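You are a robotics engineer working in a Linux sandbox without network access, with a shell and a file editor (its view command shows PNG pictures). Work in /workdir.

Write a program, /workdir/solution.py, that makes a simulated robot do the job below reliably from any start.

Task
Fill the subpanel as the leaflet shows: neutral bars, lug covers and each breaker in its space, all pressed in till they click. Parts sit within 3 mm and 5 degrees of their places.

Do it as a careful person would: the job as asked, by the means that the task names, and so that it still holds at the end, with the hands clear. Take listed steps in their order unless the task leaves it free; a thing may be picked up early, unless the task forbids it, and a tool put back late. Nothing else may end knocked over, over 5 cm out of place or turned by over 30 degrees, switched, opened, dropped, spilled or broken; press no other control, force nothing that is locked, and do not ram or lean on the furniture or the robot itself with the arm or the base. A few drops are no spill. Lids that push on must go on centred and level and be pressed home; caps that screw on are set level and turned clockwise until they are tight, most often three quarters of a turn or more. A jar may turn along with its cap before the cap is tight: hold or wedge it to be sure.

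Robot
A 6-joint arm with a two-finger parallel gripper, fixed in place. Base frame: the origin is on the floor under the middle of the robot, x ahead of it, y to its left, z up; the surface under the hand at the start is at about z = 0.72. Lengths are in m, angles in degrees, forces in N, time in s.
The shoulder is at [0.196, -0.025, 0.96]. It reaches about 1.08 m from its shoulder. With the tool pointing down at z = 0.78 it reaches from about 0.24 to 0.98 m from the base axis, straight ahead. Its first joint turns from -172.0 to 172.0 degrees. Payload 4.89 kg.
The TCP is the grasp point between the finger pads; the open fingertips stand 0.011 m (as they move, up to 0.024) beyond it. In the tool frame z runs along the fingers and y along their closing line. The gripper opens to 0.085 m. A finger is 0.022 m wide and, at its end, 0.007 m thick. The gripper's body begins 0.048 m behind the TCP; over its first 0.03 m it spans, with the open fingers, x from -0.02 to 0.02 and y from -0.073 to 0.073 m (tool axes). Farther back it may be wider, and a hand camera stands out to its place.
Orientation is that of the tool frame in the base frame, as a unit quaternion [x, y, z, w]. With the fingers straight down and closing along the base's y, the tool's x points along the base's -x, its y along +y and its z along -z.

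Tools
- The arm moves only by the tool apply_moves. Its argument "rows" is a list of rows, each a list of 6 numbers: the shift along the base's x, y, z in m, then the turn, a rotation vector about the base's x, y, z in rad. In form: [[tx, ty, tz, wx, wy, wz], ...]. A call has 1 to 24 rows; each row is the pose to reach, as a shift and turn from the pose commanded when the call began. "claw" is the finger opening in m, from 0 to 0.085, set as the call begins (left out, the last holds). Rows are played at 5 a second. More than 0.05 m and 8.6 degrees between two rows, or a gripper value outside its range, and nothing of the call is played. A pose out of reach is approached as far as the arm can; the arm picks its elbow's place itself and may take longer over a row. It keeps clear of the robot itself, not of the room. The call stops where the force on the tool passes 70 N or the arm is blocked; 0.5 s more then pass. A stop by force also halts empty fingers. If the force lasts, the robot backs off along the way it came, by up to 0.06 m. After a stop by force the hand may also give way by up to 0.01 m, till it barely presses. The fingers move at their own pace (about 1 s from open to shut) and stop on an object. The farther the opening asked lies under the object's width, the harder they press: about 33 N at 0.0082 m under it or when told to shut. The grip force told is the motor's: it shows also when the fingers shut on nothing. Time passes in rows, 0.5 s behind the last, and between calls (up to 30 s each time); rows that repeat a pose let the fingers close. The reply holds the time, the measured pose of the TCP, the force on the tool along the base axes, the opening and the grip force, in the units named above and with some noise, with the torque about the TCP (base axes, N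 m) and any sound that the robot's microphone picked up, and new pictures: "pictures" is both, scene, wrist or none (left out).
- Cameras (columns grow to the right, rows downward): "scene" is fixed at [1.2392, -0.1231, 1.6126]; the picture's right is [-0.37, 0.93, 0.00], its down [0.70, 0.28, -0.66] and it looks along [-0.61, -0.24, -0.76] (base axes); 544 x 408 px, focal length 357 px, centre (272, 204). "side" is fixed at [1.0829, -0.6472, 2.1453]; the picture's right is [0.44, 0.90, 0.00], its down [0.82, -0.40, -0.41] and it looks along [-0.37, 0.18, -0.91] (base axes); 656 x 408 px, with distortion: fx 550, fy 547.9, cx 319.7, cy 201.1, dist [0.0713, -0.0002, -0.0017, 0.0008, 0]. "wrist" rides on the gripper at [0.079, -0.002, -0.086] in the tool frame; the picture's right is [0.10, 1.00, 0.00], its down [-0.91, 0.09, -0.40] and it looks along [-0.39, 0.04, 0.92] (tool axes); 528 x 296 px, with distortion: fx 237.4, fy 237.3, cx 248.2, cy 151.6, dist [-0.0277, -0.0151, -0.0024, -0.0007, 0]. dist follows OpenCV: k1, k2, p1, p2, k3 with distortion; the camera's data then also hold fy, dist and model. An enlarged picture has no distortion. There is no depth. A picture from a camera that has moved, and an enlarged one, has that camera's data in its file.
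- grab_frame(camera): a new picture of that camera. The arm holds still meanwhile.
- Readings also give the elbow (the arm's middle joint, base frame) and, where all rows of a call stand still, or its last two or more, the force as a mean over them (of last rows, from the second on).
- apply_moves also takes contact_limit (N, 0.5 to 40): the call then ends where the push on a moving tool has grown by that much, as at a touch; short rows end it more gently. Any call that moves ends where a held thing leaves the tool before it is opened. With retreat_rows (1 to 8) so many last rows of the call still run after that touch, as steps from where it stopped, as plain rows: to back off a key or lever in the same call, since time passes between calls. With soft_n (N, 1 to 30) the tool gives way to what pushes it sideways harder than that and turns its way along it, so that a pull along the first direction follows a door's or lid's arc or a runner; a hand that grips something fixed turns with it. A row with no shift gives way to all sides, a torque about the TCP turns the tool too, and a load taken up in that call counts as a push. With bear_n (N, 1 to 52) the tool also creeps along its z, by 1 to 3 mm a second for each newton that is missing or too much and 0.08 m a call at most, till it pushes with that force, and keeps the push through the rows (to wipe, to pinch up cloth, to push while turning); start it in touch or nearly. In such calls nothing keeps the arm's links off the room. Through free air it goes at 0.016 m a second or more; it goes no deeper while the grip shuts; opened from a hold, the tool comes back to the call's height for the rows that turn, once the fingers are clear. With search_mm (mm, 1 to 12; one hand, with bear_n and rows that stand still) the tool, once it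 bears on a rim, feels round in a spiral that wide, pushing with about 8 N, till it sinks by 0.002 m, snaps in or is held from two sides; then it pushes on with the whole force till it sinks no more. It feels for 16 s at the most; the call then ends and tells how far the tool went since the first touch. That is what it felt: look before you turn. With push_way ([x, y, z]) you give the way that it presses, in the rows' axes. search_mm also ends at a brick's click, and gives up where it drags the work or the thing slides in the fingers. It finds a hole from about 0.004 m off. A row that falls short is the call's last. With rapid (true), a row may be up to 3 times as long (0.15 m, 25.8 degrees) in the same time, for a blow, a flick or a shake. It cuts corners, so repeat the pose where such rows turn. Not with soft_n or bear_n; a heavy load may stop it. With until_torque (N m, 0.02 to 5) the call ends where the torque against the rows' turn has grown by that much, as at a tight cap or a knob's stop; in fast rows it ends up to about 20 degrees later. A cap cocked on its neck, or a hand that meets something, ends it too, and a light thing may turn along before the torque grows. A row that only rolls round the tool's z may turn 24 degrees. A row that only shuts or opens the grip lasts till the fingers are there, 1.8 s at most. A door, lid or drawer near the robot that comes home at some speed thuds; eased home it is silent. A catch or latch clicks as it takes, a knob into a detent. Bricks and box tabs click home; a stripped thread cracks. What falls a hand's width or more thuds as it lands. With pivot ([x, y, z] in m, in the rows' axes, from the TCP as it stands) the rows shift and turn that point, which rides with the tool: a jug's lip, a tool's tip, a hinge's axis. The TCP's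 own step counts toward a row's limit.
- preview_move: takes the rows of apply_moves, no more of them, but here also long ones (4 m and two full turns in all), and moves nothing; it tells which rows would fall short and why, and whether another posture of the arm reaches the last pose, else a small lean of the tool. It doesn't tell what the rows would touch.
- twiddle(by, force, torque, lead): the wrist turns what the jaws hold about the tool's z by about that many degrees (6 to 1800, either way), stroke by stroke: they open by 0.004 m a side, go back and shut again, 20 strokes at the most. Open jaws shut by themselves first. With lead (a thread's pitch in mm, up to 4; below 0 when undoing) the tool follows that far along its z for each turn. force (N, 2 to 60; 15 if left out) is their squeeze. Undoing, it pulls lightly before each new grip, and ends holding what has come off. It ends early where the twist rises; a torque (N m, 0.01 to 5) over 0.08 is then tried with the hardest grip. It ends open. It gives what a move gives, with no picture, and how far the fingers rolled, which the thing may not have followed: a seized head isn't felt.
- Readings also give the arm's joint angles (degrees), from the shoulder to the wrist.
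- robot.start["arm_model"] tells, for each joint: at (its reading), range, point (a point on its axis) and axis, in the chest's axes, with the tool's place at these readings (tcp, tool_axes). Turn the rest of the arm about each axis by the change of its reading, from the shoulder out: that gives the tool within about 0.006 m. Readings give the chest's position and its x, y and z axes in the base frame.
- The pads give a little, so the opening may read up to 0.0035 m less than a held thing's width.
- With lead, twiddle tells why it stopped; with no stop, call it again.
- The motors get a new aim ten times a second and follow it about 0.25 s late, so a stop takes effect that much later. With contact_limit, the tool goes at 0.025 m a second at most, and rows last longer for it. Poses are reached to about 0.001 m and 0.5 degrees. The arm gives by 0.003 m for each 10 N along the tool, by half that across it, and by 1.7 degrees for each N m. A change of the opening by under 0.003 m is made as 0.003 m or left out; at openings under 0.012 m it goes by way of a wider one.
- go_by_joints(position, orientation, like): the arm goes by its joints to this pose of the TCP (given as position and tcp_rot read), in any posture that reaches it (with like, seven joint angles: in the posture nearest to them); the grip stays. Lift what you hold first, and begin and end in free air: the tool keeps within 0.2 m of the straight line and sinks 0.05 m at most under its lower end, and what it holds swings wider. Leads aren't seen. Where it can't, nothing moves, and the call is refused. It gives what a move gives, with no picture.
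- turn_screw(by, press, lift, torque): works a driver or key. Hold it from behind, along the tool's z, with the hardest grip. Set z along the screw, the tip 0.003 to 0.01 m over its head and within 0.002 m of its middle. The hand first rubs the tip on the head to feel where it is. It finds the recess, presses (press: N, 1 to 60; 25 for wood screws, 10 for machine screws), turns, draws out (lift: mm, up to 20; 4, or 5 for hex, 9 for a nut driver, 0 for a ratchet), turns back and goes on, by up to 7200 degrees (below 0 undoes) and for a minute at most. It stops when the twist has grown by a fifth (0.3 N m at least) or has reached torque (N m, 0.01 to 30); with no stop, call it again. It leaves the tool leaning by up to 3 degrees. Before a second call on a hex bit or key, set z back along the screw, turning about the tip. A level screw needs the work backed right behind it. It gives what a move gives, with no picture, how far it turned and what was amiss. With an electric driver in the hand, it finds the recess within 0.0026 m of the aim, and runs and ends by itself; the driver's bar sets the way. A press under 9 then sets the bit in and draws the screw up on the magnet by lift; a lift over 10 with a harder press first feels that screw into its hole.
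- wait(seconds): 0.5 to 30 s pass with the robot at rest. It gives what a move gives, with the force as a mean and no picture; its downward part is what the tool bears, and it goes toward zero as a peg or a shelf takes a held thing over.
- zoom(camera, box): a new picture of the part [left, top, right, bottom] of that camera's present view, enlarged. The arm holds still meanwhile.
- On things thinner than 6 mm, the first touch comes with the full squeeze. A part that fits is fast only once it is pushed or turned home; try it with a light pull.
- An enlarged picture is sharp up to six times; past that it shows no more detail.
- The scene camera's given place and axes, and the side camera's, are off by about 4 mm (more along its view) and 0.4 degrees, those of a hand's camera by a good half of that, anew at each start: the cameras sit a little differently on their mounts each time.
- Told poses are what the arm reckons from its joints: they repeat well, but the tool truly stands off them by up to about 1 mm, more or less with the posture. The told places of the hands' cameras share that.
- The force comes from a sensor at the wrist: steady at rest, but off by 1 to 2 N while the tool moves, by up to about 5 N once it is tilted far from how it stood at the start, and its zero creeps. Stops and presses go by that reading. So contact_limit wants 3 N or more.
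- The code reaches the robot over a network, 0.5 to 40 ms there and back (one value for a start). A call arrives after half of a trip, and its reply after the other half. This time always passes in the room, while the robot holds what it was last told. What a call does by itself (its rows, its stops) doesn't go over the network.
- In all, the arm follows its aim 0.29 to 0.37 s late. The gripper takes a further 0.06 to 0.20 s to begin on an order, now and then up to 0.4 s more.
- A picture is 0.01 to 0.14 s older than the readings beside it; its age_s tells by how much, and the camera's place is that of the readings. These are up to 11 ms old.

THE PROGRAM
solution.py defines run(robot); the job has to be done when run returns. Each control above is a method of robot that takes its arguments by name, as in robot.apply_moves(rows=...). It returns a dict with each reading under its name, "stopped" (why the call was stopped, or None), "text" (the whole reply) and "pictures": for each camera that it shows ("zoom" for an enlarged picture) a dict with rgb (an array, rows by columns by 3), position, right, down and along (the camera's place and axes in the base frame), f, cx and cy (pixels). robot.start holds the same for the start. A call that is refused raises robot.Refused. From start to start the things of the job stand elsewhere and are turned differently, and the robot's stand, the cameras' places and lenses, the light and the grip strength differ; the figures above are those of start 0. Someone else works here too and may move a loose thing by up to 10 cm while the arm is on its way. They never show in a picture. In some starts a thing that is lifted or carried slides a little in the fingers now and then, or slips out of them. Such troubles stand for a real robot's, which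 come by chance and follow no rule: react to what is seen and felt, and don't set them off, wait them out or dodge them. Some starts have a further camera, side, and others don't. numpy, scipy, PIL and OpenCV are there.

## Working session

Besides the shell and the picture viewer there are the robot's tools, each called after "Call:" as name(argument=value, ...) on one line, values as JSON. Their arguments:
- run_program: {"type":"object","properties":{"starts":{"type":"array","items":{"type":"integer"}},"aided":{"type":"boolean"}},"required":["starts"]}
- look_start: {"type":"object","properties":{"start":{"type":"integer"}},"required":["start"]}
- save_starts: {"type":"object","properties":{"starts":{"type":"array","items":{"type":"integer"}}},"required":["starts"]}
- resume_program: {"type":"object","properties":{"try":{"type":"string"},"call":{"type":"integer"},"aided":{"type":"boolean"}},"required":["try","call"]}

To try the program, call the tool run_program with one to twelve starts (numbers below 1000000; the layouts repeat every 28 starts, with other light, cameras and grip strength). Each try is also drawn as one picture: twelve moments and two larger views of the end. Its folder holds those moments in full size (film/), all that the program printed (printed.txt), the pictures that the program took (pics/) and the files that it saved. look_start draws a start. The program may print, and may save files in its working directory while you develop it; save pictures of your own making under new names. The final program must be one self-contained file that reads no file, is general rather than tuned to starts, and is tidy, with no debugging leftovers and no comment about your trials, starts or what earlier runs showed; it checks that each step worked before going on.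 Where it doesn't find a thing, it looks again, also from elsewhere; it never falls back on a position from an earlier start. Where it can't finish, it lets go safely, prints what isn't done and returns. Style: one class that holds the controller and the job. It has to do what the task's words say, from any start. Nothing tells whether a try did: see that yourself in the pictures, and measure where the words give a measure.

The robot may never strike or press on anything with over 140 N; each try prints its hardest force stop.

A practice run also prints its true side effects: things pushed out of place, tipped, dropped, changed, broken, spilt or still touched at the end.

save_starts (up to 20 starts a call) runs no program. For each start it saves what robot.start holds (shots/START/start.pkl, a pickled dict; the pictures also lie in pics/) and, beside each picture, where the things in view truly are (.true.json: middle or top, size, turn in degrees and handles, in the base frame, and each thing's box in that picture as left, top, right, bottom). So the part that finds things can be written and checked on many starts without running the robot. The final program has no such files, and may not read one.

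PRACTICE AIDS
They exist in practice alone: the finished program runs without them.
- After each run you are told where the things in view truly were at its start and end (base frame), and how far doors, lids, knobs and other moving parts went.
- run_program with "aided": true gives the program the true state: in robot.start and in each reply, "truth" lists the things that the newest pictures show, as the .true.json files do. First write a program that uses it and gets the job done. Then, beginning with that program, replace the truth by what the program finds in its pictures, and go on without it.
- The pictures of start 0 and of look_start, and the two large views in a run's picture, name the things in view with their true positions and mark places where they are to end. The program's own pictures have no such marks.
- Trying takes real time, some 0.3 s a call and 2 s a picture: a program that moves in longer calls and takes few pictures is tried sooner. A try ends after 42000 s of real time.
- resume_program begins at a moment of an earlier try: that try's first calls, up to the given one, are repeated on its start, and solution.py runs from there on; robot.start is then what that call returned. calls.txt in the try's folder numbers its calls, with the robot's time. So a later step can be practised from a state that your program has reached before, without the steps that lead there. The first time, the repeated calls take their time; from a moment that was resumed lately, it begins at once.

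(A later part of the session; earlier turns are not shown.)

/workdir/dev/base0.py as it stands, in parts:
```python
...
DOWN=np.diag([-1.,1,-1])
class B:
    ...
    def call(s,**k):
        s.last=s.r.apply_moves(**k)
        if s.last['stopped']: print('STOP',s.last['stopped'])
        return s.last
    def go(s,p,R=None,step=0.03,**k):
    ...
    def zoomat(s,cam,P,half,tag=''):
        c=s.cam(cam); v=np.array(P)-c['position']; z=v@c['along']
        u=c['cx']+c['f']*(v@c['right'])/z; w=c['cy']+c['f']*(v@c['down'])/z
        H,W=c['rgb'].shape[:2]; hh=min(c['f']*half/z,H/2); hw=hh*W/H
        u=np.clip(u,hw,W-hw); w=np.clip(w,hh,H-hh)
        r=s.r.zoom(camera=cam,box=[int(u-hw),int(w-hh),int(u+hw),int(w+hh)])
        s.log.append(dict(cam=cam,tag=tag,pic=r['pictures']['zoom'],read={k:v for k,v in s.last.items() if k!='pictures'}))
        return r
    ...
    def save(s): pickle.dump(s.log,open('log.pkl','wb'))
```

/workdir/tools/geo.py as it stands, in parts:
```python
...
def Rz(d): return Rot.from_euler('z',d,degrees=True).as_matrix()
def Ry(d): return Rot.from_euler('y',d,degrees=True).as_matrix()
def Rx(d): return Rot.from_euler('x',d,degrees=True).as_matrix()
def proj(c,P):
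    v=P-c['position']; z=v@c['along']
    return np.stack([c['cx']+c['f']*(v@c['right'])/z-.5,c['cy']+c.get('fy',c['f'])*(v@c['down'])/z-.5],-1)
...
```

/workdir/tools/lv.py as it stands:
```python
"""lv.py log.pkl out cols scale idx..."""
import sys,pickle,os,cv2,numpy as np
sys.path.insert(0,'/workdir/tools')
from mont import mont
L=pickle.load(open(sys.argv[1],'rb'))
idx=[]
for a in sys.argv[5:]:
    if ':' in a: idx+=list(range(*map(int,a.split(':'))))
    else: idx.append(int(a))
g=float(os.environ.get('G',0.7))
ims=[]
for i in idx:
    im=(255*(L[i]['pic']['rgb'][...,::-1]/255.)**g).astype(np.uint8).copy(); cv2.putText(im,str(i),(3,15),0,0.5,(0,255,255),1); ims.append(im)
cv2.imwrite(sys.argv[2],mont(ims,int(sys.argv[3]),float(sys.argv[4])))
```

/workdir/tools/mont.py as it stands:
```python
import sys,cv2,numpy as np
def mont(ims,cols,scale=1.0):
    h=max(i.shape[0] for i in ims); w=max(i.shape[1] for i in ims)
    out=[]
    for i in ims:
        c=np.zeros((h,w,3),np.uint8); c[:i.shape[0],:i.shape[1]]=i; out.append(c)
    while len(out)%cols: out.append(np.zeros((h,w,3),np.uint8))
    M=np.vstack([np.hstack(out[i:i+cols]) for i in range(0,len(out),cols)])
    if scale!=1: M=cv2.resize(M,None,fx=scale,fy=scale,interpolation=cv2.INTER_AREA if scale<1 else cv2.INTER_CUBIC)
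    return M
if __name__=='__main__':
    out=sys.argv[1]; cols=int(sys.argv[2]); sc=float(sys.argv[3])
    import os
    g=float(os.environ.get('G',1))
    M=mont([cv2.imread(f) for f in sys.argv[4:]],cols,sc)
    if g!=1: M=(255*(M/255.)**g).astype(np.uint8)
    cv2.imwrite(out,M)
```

```bash
cd /workdir && cat > tools/meas.py <<'E'
"""Parametric edge fit, used to measure the models."""
import sys; sys.path.insert(0,'/workdir/tools')
from geo import *
from mont import mont
np.set_printoptions(precision=2,suppress=True,linewidth=150)
def rect(x0,x1,y0,y1,z): return [((x0,y0,z),(x1,y0,z)),((x1,y0,z),(x1,y1,z)),((x1,y1,z),(x0,y1,z)),((x0,y1,z),(x0,y0,z))]
def posts(x0,x1,y0,y1,z0,z1): return [((x,y,z0),(x,y,z1)) for x in(x0,x1) for y in(y0,y1)]
def ring(c,r,n,ph=0,ax=(0,1)):
    P=[]
    for k in range(n+1):
        p=list(c); a=ph+2*np.pi*k/n; p[ax[0]]+=r*np.cos(a); p[ax[1]]+=r*np.sin(a); P.append(tuple(p))
    return list(zip(P[:-1],P[1:]))
def hidden(P,eye,boxes,shrink=0.4):
    B=np.array(boxes,float); lo=B[:,0::2]+shrink; hi=B[:,1::2]-shrink
    d=eye-P; inv=1/np.where(abs(d)<1e-9,1e-9,d)
    a=(lo[None]-P[:,None])*inv[:,None]; b=(hi[None]-P[:,None])*inv[:,None]
    t0=np.minimum(a,b).max(2); t1=np.maximum(a,b).min(2)
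    return ((t0<t1)&(t1>0)&(t0<1)).any(1)
def camera(l,he):
    c=l['pic']; A=np.array([c['right'],c['down'],c['along']]); p=c['position']
    if l['cam']=='wrist':
        R=Rot.from_quat(l['read']['tcp_rot']).as_matrix()
        p=p+R@he[:3]/1000; A=A@Rot.from_rotvec(R@np.radians(he[3:6])).as_matrix().T
    return dict(c,position=p,right=A[0],down=A[1],along=A[2])
def search(img,uv,n,rng):
    s=np.arange(-rng-1,rng+1.01,0.5); t=np.stack([-n[:,1],n[:,0]],1)
    prof=0
    for k in(-1.5,0,1.5):
        q=(uv[:,None]+s[None,:,None]*n[:,None]+k*t[:,None]).astype(np.float32)
        prof=prof+cv2.remap(img,q[...,0],q[...,1],cv2.INTER_CUBIC,borderMode=cv2.BORDER_REPLICATE)/3
    g=np.linalg.norm(prof[:,2:]-prof[:,:-2],axis=2); s=s[1:-1]
    pk=(g[:,1:-1]>=g[:,:-2])&(g[:,1:-1]>g[:,2:])
    sc=np.where(pk,np.minimum(g[:,1:-1],0.2)**.5*np.exp(-(s[1:-1]/rng)**2),0)
    j=sc.argmax(1)+1; i=np.arange(len(uv)); a,b,c=g[i,j-1],g[i,j],g[i,j+1]
    return s[j]+0.25*(a-c)/np.minimum(a-2*b+c,-1e-6),np.where(sc.max(1)>0,b,0)
def fit(model,p,free,L,ranges,step=2.0,prior=None):
    """model(p)->segments,boxes in mm; p has x,y,z,yaw(,rx,ry,s),h0..h5"""
    S=np.array(model(p)[0],float); ln=np.linalg.norm(S[:,1]-S[:,0],axis=1)
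    cnt=np.clip((ln/step).astype(int),1,40); seg=np.repeat(np.arange(len(S)),cnt); fr=np.concatenate([(np.arange(k)+1)/(k+1) for k in cnt])
    def pts(p):
        S,B=model(p); S=np.array(S,float); T=(S[:,1]-S[:,0])[seg]; P=S[seg,0]+fr[:,None]*T
        R=Rz(p['yaw'])@Ry(p.get('ry',0))@Rx(p.get('rx',0))@p.get('R0',np.eye(3)); O=np.array([p['x'],p['y'],p['z']])
        return P,T/np.linalg.norm(T,axis=1)[:,None],B,R,O,np.array([p[f'h{i}'] for i in range(6)])
    for l in L:
        if 'log' not in l: l['log']=np.log(cv2.GaussianBlur(l['pic']['rgb'].astype(np.float32),(0,0),0.6)+25)
    p0=dict(p)
    for rng in ranges:
        P,T,B,R,O,he=pts(p); s=p.get('s',1); W=(s*P@R.T+O)/1000; obs=[]
        for l in L:
            c=camera(l,he); uv=proj(c,W); H,Wd=c['rgb'].shape[:2]
            t=proj(c,W+T@R.T*1e-3)-uv; dep=(W-c['position'])@c['along']; ppm=c['f']/dep/1000
            ok=(dep>0)&(uv>4).all(1)&(uv<[Wd-5,H-5]).all(1)&(np.linalg.norm(t,axis=1)>0.3*ppm)
            i=np.flatnonzero(ok)
            if len(i): i=i[~hidden(P[i],R.T@(c['position']*1000-O)/s,B)]
            l['vis']=None
            if len(i)<3: continue
            n=np.stack([t[i,1],-t[i,0]],1); n/=np.linalg.norm(n,axis=1)[:,None]
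            rp=max(2,round(rng*np.median(ppm[i])))
            off,g=search(l['log'],uv[i],n,rp)
            w=np.clip((g-0.02)/0.1,0,1)/(1+(off/(0.3*rp))**2)
            obs.append((l,i,uv[i]+n*off[:,None],n,np.sqrt(w))); l['vis']=(uv[i],uv[i]+n*off[:,None],w)
        def res(p):
            P,T,B,R,O,he=pts(p); W=(p.get('s',1)*P@R.T+O)/1000
            return np.concatenate([((proj(camera(l,he),W[i])-q)*n).sum(1)*w for l,i,q,n,w in obs])
        r=res(p); J=np.stack([(res({**p,k:p[k]+1e-4})-r)/1e-4 for k in free],1)
        lam=np.array([0.5 for k in free])
        d=np.linalg.solve(J.T@J+np.diag(lam),-J.T@r-0.2*lam*np.array([p[k]-p0[k] for k in free]))
        for k,v in zip(free,d): p[k]+=v
        ws=sum((o[4]**2).sum() for o in obs)
    print('rms px',np.sqrt((r**2).sum()/ws),'n',len(r),'w',ws)
    print({k:round(float(p[k]),4 if k=='s' else 2) for k in free})
    return p
def draw(l,k=2,g=0.6):
    im=cv2.resize((255*(l['pic']['rgb'][...,::-1]/255.)**g).astype(np.uint8),None,fx=k,fy=k,interpolation=cv2.INTER_CUBIC)
    if l.get('vis'):
        for a,b,w in zip(*l['vis']): cv2.circle(im,tuple(np.round((a+.5)*k-.5).astype(int).tolist()),1,(0,255,0) if w>.3 else (0,0,255),-1)
    return im
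E
cat > tools/m_panel.py <<'E'
from meas import *
def panel(p):
    g=type('o',(),p); S=[];B=[]
    S+=rect(-g.ox,g.ox,g.oy0,g.oy1,g.rim)+rect(-g.ox+g.wall,g.ox-g.wall,g.oy0+g.wall,g.oy1-g.wall,g.rim)
    B+=[(-g.ox,-g.ox+g.wall,g.oy0,g.oy1,0,g.rim),(g.ox-g.wall,g.ox,g.oy0,g.oy1,0,g.rim),(-g.ox,g.ox,g.oy0,g.oy0+g.wall,0,g.rim),(-g.ox,g.ox,g.oy1-g.wall,g.oy1,0,g.rim)]
    S+=rect(g.lx0,g.lx1,g.ly0,g.ly1,g.lz)+rect(-g.sx,g.sx,g.sy0,g.sy1,g.sz)
    for x in(g.u1,g.u2):
        S+=ring((x,g.uy,g.uz),g.hr,6,np.pi/2)
        if g.lev:
            q=lambda h:(x-h,x+h,g.uy-h,g.uy+h)
            S+=rect(*q(g.uh),g.uz2)+rect(*q(g.bh),g.bz)+rect(*q(g.bh),g.fz)+posts(*q(g.bh),g.fz,g.bz)+posts(*q(g.uh),g.bz,g.uz2)+rect(*q(g.uh),g.bz)
            B+=[(*q(g.uh),g.bz,g.uz2),(*q(g.bh),0,g.bz)]
    if g.lev:
      for x in(-g.hx,g.hx):
        q=(x-g.hl,x+g.hl,g.hy-g.hw,g.hy+g.hw)
        S+=rect(*q,g.fz)+rect(*q,g.hz)+posts(*q,g.fz,g.hz)
        B+=[(*q,0,g.hf),(q[0],q[1],q[2],g.hy-g.iw,0,g.hz),(q[0],q[1],g.hy+g.iw,q[3],0,g.hz),(q[0],x-g.il,q[2],q[3],0,g.hz),(x+g.il,q[1],q[2],q[3],0,g.hz)]
        S+=rect(x-g.il,x+g.il,g.hy-g.iw,g.hy+g.iw,g.hf)
      for k in range(14):
        x=(k-6.5)*g.pitch+g.tx; q=(x-g.tw,x+g.tw,g.ty0,g.ty1)
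        S+=rect(*q,g.pz)+rect(*q,g.tz)+posts(*q,g.pz,g.tz); B+=[(*q,0,g.tz)]
      S+=rect(-g.px,g.px,g.py0,g.py1,g.pz)
      S+=[((-g.rx_,g.ry1,g.rz),(g.rx_,g.ry1,g.rz)),((-g.rx_,g.ry0,g.rz),(g.rx_,g.ry0,g.rz))]+[((x,g.py0,g.rz),(x,g.py1,g.rz)) for x in(-g.rx_,g.rx_)]
    B+=[(-g.rx_,g.rx_,g.py1,g.ry1,0,g.rz),(-g.rx_,g.rx_,g.ry0,g.py0,0,g.rz),(-g.rx_,-g.px,g.py0,g.py1,0,g.rz),(g.px,g.rx_,g.py0,g.py1,0,g.rz)]
    return S,B
P0=dict(x=651.5,y=-407.5,z=734.,yaw=51.,s=1.,**{f'h{i}':0. for i in range(6)},lev=0,ox=205.,oy0=-125.,oy1=125.,rim=66.,wall=2.,lx0=40.,lx1=166.,ly0=65.,ly1=111.,lz=2.,sx=172.,sy0=-55.6,sy1=-42.5,sz=20.5,
 u1=-135.7,u2=-61.9,uy=87.,uz=55.,hr=4.5,uh=10.,uz2=53.,bh=17.,bz=39.,fz=2.,hx=87.5,hl=52.5,hy=-89.,hw=10.,hz=46.,hf=41.,il=48.5,iw=6.3,pitch=24.6,tx=0.,tw=1.2,ty0=13.5,ty1=33.,pz=20.,tz=29.,px=173.,py0=-37.5,py1=37.5,rx_=177.,ry0=-42.,ry1=42.,rz=30.)
HE=[f'h{i}' for i in range(6)]
if __name__=='__main__':
    L=[l for f in('runs/004_start0/log.pkl','runs/005_start0/log.pkl') for l in pickle.load(open(f,'rb')) if l['tag']=='panel' and l['cam']=='wrist']
    p=dict(P0)
    f0=HE+'x yaw ox oy0 oy1 rim lx0 lx1 ly0 ly1 lz sx sy0 sy1 sz u1 u2 uy uz'.split()
    fit(panel,p,f0,L,[5,5,4,4,3,3,2,2]); fit(panel,p,f0+['wall','hr'],L,[1.5,1.5,1,1,1])
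    p['lev']=1; fa=[k for k in p if k not in('y','z','lev','s')]
    fit(panel,p,[k for k in fa if k not in f0+['wall','hr','tw']],L,[3,3,2,2,2,1.5,1.5]); fit(panel,p,fa,L,[1.2,1,1,1,.8,.8,.8])
    pickle.dump(p,open('tools/panel0.pkl','wb'))
    cv2.imwrite('view/a.png',mont([draw(L[i]) for i in(25,26,35,36)],2,0.8))
E
python3 tools/m_panel.py
```

```text
rms px 0.5446579085455908 n 11201 w 7563.544897300228
{'h0': -1.88, 'h1': 0.17, 'h2': 0.99, 'h3': 0.17, 'h4': 0.05, 'h5': 0.11, 'x': 651.57, 'yaw': 50.84, 'ox': 202.6, 'oy0': -123.34, 'oy1': 124.56, 'rim': 66.46, 'lx0': 38.47, 'lx1': 164.25, 'ly0': 63.84, 'ly1': 108.63, 'lz': 4.97, 'sx': 171.89, 'sy0': -55.19, 'sy1': -43.08, 'sz': 22.3, 'u1': -134.97, 'u2': -62.67, 'uy': 85.22, 'uz': 56.76}
rms px 0.4339348087689377 n 11152 w 7115.301922013959
{'h0': -1.79, 'h1': 0.17, 'h2': 0.98, 'h3': 0.17, 'h4': 0.03, 'h5': 0.1, 'x': 651.59, 'yaw': 50.84, 'ox': 202.96, 'oy0': -123.36, 'oy1': 124.4, 'rim': 66.95, 'lx0': 38.44, 'lx1': 164.25, 'ly0': 63.85, 'ly1': 108.67, 'lz': 5.01, 'sx': 171.89, 'sy0': -55.18, 'sy1': -43.07, 'sz': 22.35, 'u1': -135.01, 'u2': -62.68, 'uy': 85.23, 'uz': 56.78, 'wall': 2.55, 'hr': 4.44}
rms px 0.505758457915247 n 61112 w 38458.33097292315
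{'uh': 9.75, 'uz2': 54.33, 'bh': 17.01, 'bz': 38.53, 'fz': 4.81, 'hx': 86.81, 'hl': 52.53, 'hy': -88.48, 'hw': 10.33, 'hz': 48.82, 'hf': 43.49, 'il': 48.46, 'iw': 6.08, 'pitch': 24.5, 'tx': -0.01, 'ty0': 13.08, 'ty1': 32.11, 'pz': 21.95, 'tz': 33.4, 'px': 171.88, 'py0': -37.23, 'py1': 37.59, 'rx_': 176.69, 'ry0': -42.0, 'ry1': 43.12, 'rz': 31.69}
rms px 0.4403690447525546 n 61379 w 36834.418911560184
{'x': 651.66, 'yaw': 50.84, 'h0': -1.69, 'h1': 0.24, 'h2': 1.04, 'h3': 0.19, 'h4': 0.01, 'h5': 0.11, 'ox': 203.05, 'oy0': -123.21, 'oy1': 124.3, 'rim': 67.13, 'wall': 2.59, 'lx0': 38.41, 'lx1': 164.2, 'ly0': 63.88, 'ly1': 108.71, 'lz': 5.0, 'sx': 171.91, 'sy0': -55.13, 'sy1': -42.99, 'sz': 22.32, 'u1': -135.08, 'u2': -62.73, 'uy': 85.35, 'uz': 56.7, 'hr': 4.42, 'uh': 9.77, 'uz2': 54.15, 'bh': 17.02, 'bz': 38.32, 'fz': 4.84, 'hx': 86.79, 'hl': 52.55, 'hy': -88.42, 'hw': 10.35, 'hz': 48.79, 'hf': 43.58, 'il': 48.36, 'iw': 6.01, 'pitch': 24.51, 'tx': -0.02, 'tw': 1.38, 'ty0': 13.15, 'ty1': 32.07, 'pz': 22.24, 'tz': 33.79, 'px': 171.73, 'py0': -37.15, 'py1': 37.5, 'rx_': 176.89, 'ry0': -41.9, 'ry1': 43.06, 'rz': 32.05}
```

View /workdir/view/a.png

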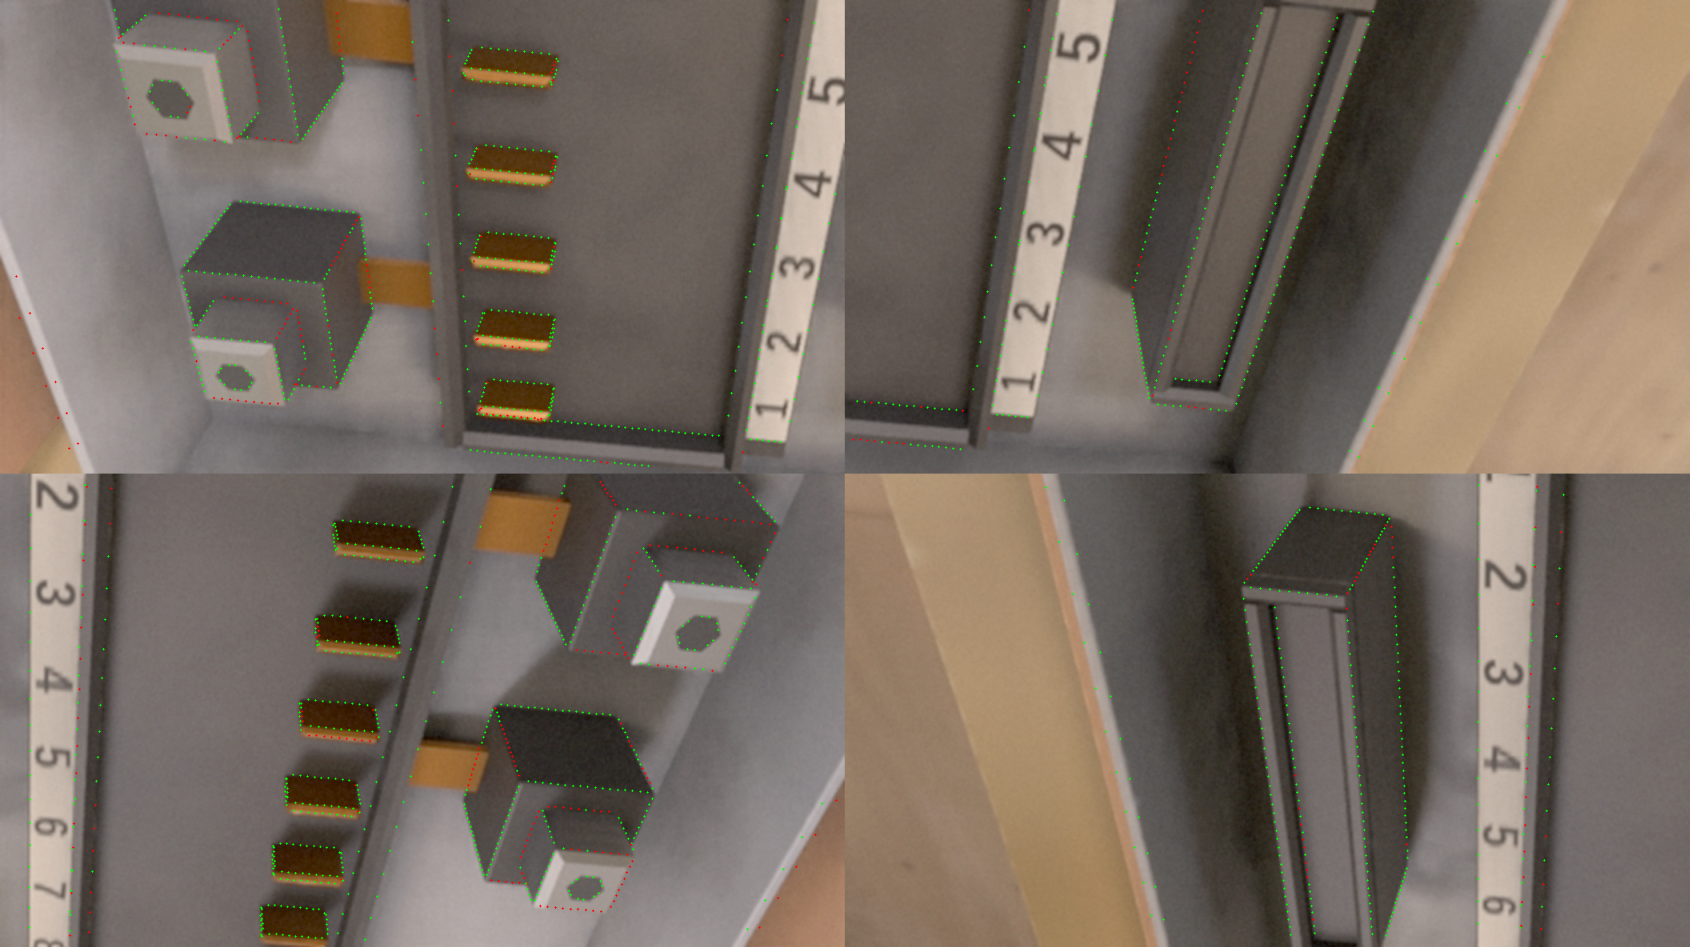

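```bash
cd /workdir && cat > tools/m_parts.py <<'E'
from meas import *
pp=pickle.load(open('tools/panel0.pkl','rb')); HE={f'h{i}':pp[f'h{i}'] for i in range(6)}
A=pickle.load(open('runs/005_start0/log.pkl','rb'))
def box(*q): return rect(*q[:4],q[4])+rect(*q[:4],q[5])+posts(*q)
def breaker(p):
    g=type('o',(),p)
    B=[(-g.w,g.w,-g.l,g.l,0,g.bz),(-g.w,g.w,g.t0,g.t1,g.bz-1,g.tz),(-g.kw,g.kw,g.k0,g.k1,g.tz,g.kz)]
    S=box(*B[0])+box(*B[1][:4],g.bz,g.tz)+box(*B[2])
    for x in([0] if g.w<20 else [-12.7,12.7]): S+=ring((x,g.sy,g.sz),g.sr,8,0)
    return S,B
def bar(p):
    g=type('o',(),p); B=[(-g.l,g.l,-g.w,g.w,0,g.h)]; S=box(*B[0])
    for k in range(9):
        for y in(-g.w,g.w): S+=ring(((k-4)*g.pitch,y,g.hz),g.r,8,0,(0,2))
    return S,B
def cover(p):
    g=type('o',(),p); B=[(-g.w,g.w,-g.w,g.w,0,g.h)]; return box(*B[0]),B
def run(tag,model,p,free):
    print(tag); L=[l for l in A if l['tag']==tag]; p={**p,**HE,'s':0.965}
    fit(model,p,'x y z yaw'.split(),L,[3,3,2,2,1.5],1.5)
    fit(model,p,'x y z yaw'.split()+free,L,[1.5,1.5,1,1,1,.8,.8],1.5); return L
bp=dict(w=12.4,l=38.,bz=42.,t0=-22.,t1=22.,tz=58.,kw=7.,k0=-8.,k1=0.,kz=66.,sy=-30.,sz=43.,sr=3.7)
L1=run('red',breaker,dict(bp,x=435,y=-673,z=734,yaw=-129),list(bp))
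L2=run('white',breaker,dict(bp,x=868,y=-142,z=734,yaw=51),list(bp))
L3=run('green',breaker,dict(bp,w=25.1,kw=19,x=479,y=-619,z=734,yaw=-129),list(bp))
q=dict(l=50.,w=6.,h=18.,pitch=10.5,hz=11.,r=2.2)
R0=Rx(90); o=np.array([332,-598,740])-Rz(83)@R0@[0,0,8.7]
L4=run('bar',bar,dict(q,x=o[0],y=o[1],z=o[2],yaw=83,R0=R0),list(q))
L5=run('cover',cover,dict(w=13.5,h=23.,x=312,y=-691,z=734,yaw=-28),['w','h'])
cv2.imwrite('view/a.png',mont([draw(l,1) for l in(L1[1],L1[2],L2[3],L3[3],L4[2],L5[1])]+[draw(A[i],1,.45) for i in(95,99,101,103)],3))
E
python3 tools/m_parts.py | grep -v rms
```

```text
red
{'x': 435.06, 'y': -672.57, 'z': 733.77, 'yaw': -129.22}
{'x': 435.03, 'y': -672.58, 'z': 733.95, 'yaw': -129.21, 'w': 12.34, 'l': 37.91, 'bz': 41.41, 't0': -22.09, 't1': 21.85, 'tz': 57.34, 'kw': 6.56, 'k0': -7.58, 'k1': -0.44, 'kz': 67.07, 'sy': -29.96, 'sz': 43.44, 'sr': 3.73}
white
{'x': 867.69, 'y': -141.65, 'z': 734.04, 'yaw': 50.81}
{'x': 867.68, 'y': -141.68, 'z': 736.42, 'yaw': 50.82, 'w': 12.68, 'l': 38.1, 'bz': 39.21, 't0': -22.11, 't1': 22.01, 'tz': 55.53, 'kw': 6.61, 'k0': -7.79, 'k1': 0.3, 'kz': 64.08, 'sy': -30.18, 'sz': 40.6, 'sr': 3.66}
green
{'x': 478.95, 'y': -618.64, 'z': 733.83, 'yaw': -129.17}
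{'x': 478.81, 'y': -618.69, 'z': 736.22, 'yaw': -129.15, 'w': 25.05, 'l': 37.96, 'bz': 39.1, 't0': -22.04, 't1': 21.97, 'tz': 55.02, 'kw': 19.09, 'k0': -7.65, 'k1': -0.33, 'kz': 64.67, 'sy': -29.84, 'sz': 41.13, 'sr': 3.71}
bar
{'x': 322.93, 'y': -596.65, 'z': 740.0, 'yaw': 82.97}
{'x': 322.8, 'y': -596.64, 'z': 740.8, 'yaw': 82.95, 'l': 50.31, 'w': 5.0, 'h': 18.17, 'pitch': 10.52, 'hz': 11.01, 'r': 2.18}
cover
{'x': 312.06, 'y': -690.42, 'z': 733.97, 'yaw': -28.34}
{'x': 312.06, 'y': -690.41, 'z': 734.07, 'yaw': -28.37, 'w': 13.43, 'h': 22.81}
```

View /workdir/view/a.png

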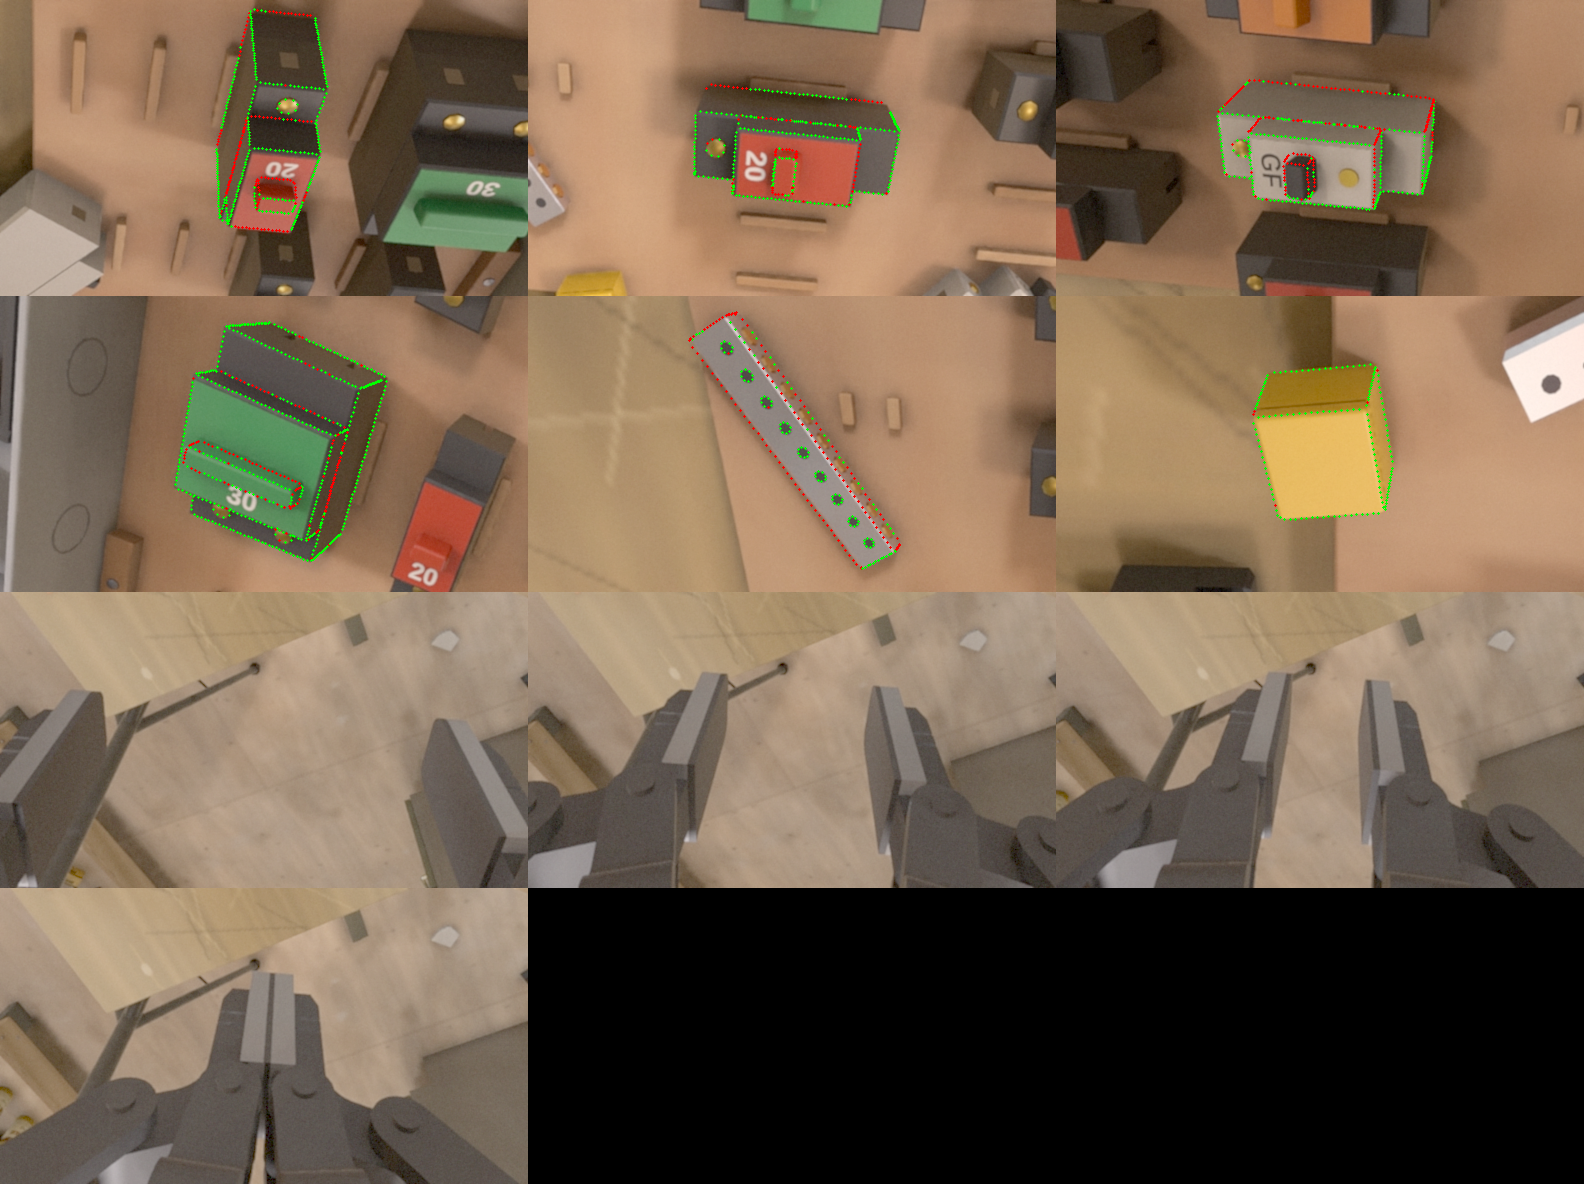

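```bash
cd /workdir
cat dev/base0.py > solution.py; cat >> solution.py <<'E'
def tip(w): return (24.2-57.15+np.sqrt(57.15**2-(w*500-5.5)**2))/1000
def run(robot):
    b=B(robot); s=.965
    C=np.array([0.65143,-0.40731,0.734]); RP=Rz(50.84)
    W=lambda x,y,z: C+RP@np.array([x,y,z])*s
    def say(t): 
        l=b.last; print(t,'p',np.round(RP.T@(b.p-C)*1000,1),'F',np.round(RP.T@l['force'],1),'M',np.round(RP.T@l['moment'],2),l['width'],l['grip_force'],[x for x in l['text'].split('\n') if x.split(':')[0] not in('t','position','tcp_rot','force','mean force','moment','width','grip_force','joint angles','elbow','chest position','chest axes',"joints allow a turn about the tool's z of")])
    b.go(b.p+[0,0,0.08])
    b.go(W(-0.35,0,0.38),Rz(-39)@DOWN)
    def job(P,yaw,w,h,goal,gyaw,dz,off=(0,0,0)):
        R=Rz(yaw)@DOWN; g=np.array([0,0,h*s+tip(w*s)])
        b.go(np.array(P)+g+[0,0,.1],R,claw=w+.018); b.go(np.array(P)+g+[0,0,.03],R); b.go(np.array(P)+g,R,contact_limit=8); say('down')
        b.call(rows=[[0]*6]*4,claw=0); say('grip')
        b.go(np.r_[b.p[:2],.734+.1+g[2]],R); say('lift'); b.zoomat('wrist',b.p-[0,0,.03],.05,'held')
        R=Rz(gyaw)@DOWN; G=W(*goal)+g+RP@off
        b.go(np.r_[G[:2],b.p[2]],R); b.go(G+[0,0,dz+.004],R); b.go(G+[0,0,dz+.004],R); b.zoomat('wrist',b.p-[0,0,.03],.07,'over'); say('over')
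        print('goal',np.round(RP.T@(G-C)*1000,1))
        b.go(G-[0,0,.003],R,step=.002,contact_limit=5); say('touch')
        for i in range(14):
            b.call(rows=[[0,0,-.002,0,0,0]]*3); say('push')
            if 'click' in b.last['text'] or b.last['force'][2]>55: break
        print({k:v for k,v in b.last.items() if 'sound' in k or 'click' in str(v) and k!='text'})
        b.call(rows=[[0,0,b.last['force'][2]*.0003,0,0,0]]*3); say('ease')
        b.call(rows=[[0,0,.002,0,0,0]]*3); say('pull')
        b.call(rows=[[0,0,-.002,0,0,0]]*3); say('ease')
        b.call(rows=[[0]*6]*4,claw=w+.014); b.go(b.p+[0,0,.03]); b.zoomat('wrist',b.p-[0,0,.06],.07,'after'); b.go(np.r_[b.p[:2],.92])
    job([.31206,-.69041,.734],-28.4,.027,.007,(-.140,.0881,.040),50.84,.019)
    job([.824,-.196,.734],50.84,.044,.0435,(-6*.0254,0,.023),50.84,.012)
    b.go(W(-.2,0,.2),Rz(-39)@DOWN)
    job([.43503,-.67258,.734],-129.2,.044,.0435,(-4.5*.0254,0,.023),50.84,.06)
    b.go(W(-.2,0,.2),Rz(-39)@DOWN)
    job([.571,-.678,.734],-129.2,.044,.0435,(-3.5*.0254,0,.023),50.84,.06,(.001,.001,0))
    b.zoomat('side',W(-.1,0,.04),.1)
    b.save()
E
```

```text
(no output)
```

Call:
run_program(starts=[0])

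```text
start 0: the program ran to its end; ended at 200 s after 139 calls; force stops 0; side effects: none; picture: runs/006_start0/film.png
truly, at the start (base frame, m): neutral bar middle [0.332, -0.598, 0.74], turned 83.0 degrees; neutral bar middle [0.76, -0.073, 0.74], turned 75.0 degrees; yellow lug cover middle [0.312, -0.691, 0.745], turned -28.0 degrees; yellow lug cover middle [0.775, 0.045, 0.733], turned 139.0 degrees; orange double breaker middle [0.824, -0.196, 0.767], turned 51.0 degrees; red breaker middle [0.571, -0.678, 0.767], turned -129.0 degrees; red breaker middle [0.435, -0.673, 0.767], turned -129.0 degrees; white breaker middle [0.465, -0.808, 0.746], turned -124.0 degrees; blue breaker middle [0.534, -0.723, 0.767], turned -129.0 degrees; blue breaker middle [0.351, -0.793, 0.732], turned -168.0 degrees; red breaker middle [0.904, -0.097, 0.767], turned 51.0 degrees; blue breaker middle [0.9, -0.274, 0.767], turned -129.0 degrees; white breaker middle [0.868, -0.142, 0.767], turned 51.0 degrees; red breaker middle [0.973, -0.184, 0.767], turned 51.0 degrees; blue breaker middle [0.936, -0.229, 0.767], turned 51.0 degrees; green double breaker middle [0.479, -0.619, 0.767], turned -129.0 degrees
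truly, at the end (base frame, m): neutral bar middle [0.332, -0.599, 0.74], turned 83.0 degrees; neutral bar middle [0.76, -0.073, 0.74], turned 75.0 degrees; yellow lug cover middle [0.501, -0.459, 0.784], turned 51.0 degrees; yellow lug cover middle [0.775, 0.045, 0.733], turned 139.0 degrees; orange double breaker middle [0.559, -0.522, 0.789], turned 51.0 degrees; red breaker middle [0.616, -0.594, 0.771], turned -100.0 degrees; red breaker middle [0.435, -0.673, 0.767], turned -129.0 degrees; white breaker middle [0.465, -0.808, 0.746], turned -125.0 degrees; blue breaker middle [0.534, -0.723, 0.767], turned -129.0 degrees; blue breaker middle [0.351, -0.793, 0.732], turned -168.0 degrees; red breaker middle [0.905, -0.097, 0.767], turned 51.0 degrees; blue breaker middle [0.9, -0.274, 0.767], turned -129.0 degrees; white breaker middle [0.868, -0.142, 0.767], turned 51.0 degrees; red breaker middle [0.973, -0.184, 0.767], turned 51.0 degrees; blue breaker middle [0.937, -0.229, 0.767], turned 51.0 degrees; green double breaker middle [0.479, -0.619, 0.767], turned -129.0 degrees
. ] F [-0.9  0.6  0.7] M [-0.09 -0.11  0.01] 0.0 26.3 []
{}
ease p [-206.6    3.5  131.1] F [-1.2  0.3  0.7] M [-0.05 -0.16  0.01] 0.0 26.5 []
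pull p [-206.5    3.5  133. ] F [-0.5  0.6  0.3] M [-0.11 -0.07  0.  ] 0.0 26.3 []
ease p [-206.6    3.3  130.9] F [-0.2  0.5  0.8] M [-0.06 -0.04 -0.01] 0.0 26.4 []
down p [-260.8 -108.7   64. ] F [ 0.2 -0.5 -0.1] M [0.04 0.03 0.01] 0.0621 0.1 []
grip p [-260.9 -108.9   64.1] F [-0.7  0.4  0. ] M [-0.1  -0.1   0.01] 0.0424 31.9 []
lift p [-261.1 -108.9  163.5] F [-0.9  0.  -0.1] M [-0.02 -0.13 -0.01] 0.0424 32.1 []
over p [-162.   -43.3  163.8] F [-0.8  0.   0.1] M [-0.02 -0.1   0.02] 0.0424 32.1 ['out of reach, approached as far as the arm can: row 1 (row 1: joint 6 at its end (1 is at the shoulder); short by 0.008 m and 7.0 degrees)']
goal [-84.8   1.   86.2]
touch p [-164.6  -39.   160. ] F [-1.1  0.6 -0.4] M [-0.09 -0.15  0.01] 0.0424 32.0 ['out of reach, approached as far as the arm can: row 2 (row 2: joint 6 at its end (1 is at the shoulder); short by 0.004 m and 2.0 degrees)']
push p [-164.7  -39.1  157.7] F [-0.7  0.7  0.1] M [-0.12 -0.09  0.01] 0.0424 31.7 []
push p [-164.4  -39.1  155.7] F [-0.9  0.6 -0.3] M [-0.11 -0.1   0.  ] 0.0424 31.8 []
push p [-164.5  -39.2  153.5] F [-0.7  0.4  0.4] M [-0.07 -0.07  0.01] 0.0424 32.3 []
push p [-164.3  -38.9  151.6] F [-0.9  0.2  0.2] M [-0.03 -0.11  0.02] 0.0424 31.8 []
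push p [-164.5  -39.2  149.5] F [-0.5  0.5  0.4] M [-0.07 -0.07  0.01] 0.0424 32.7 []
push p [-164.4  -39.1  147.4] F [-0.3  0.4  0.8] M [-0.06 -0.04  0.  ] 0.0424 32.1 []
push p [-164.6  -38.9  145.4] F [-0.1  0.   0.9] M [-0.01 -0.01  0.01] 0.0424 31.8 []
push p [-164.7  -38.9  143.7] F [-0.9 -0.1  0.2] M [ 0.01 -0.12  0.02] 0.0424 32.3 []
push p [-164.8  -39.   141.7] F [-0.5 -0.2  0.4] M [ 0.03 -0.07  0.02] 0.0424 32.0 []
push p [-164.7  -39.1  139.6] F [-0.8  0.2  0.4] M [-0.03 -0.1   0.01] 0.0424 32.1 []
push p [-164.7  -39.1  137.6] F [-0.1  0.7 -0.2] M [-0.1  -0.02  0.01] 0.0424 31.7 []
push p [-164.5  -39.2  135.4] F [-0.5  1.   0.1] M [-0.14 -0.08  0.02] 0.0424 31.9 []
push p [-164.4  -39.   134.1] F [-0.2  0.5  1. ] M [-0.08 -0.05  0.03] 0.0424 32.3 []
push p [-163.7  -39.4  133.5] F [1.7 0.6 3.5] M [-0.07 -0.04  0.03] 0.0424 32.4 []
{}
ease p [-163.8  -39.2  133.6] F [ 2.2 -0.   3.3] M [-0.16 -0.08  0.07] 0.0424 32.3 []
pull p [-165.   -38.7  134.4] F [-0.   0.6 -0.3] M [-0.1   0.01  0.02] 0.0424 32.2 []
ease p [-164.5  -38.9  134. ] F [1.2 0.6 2.4] M [-0.1  -0.03  0.03] 0.0424 32.4 []
```

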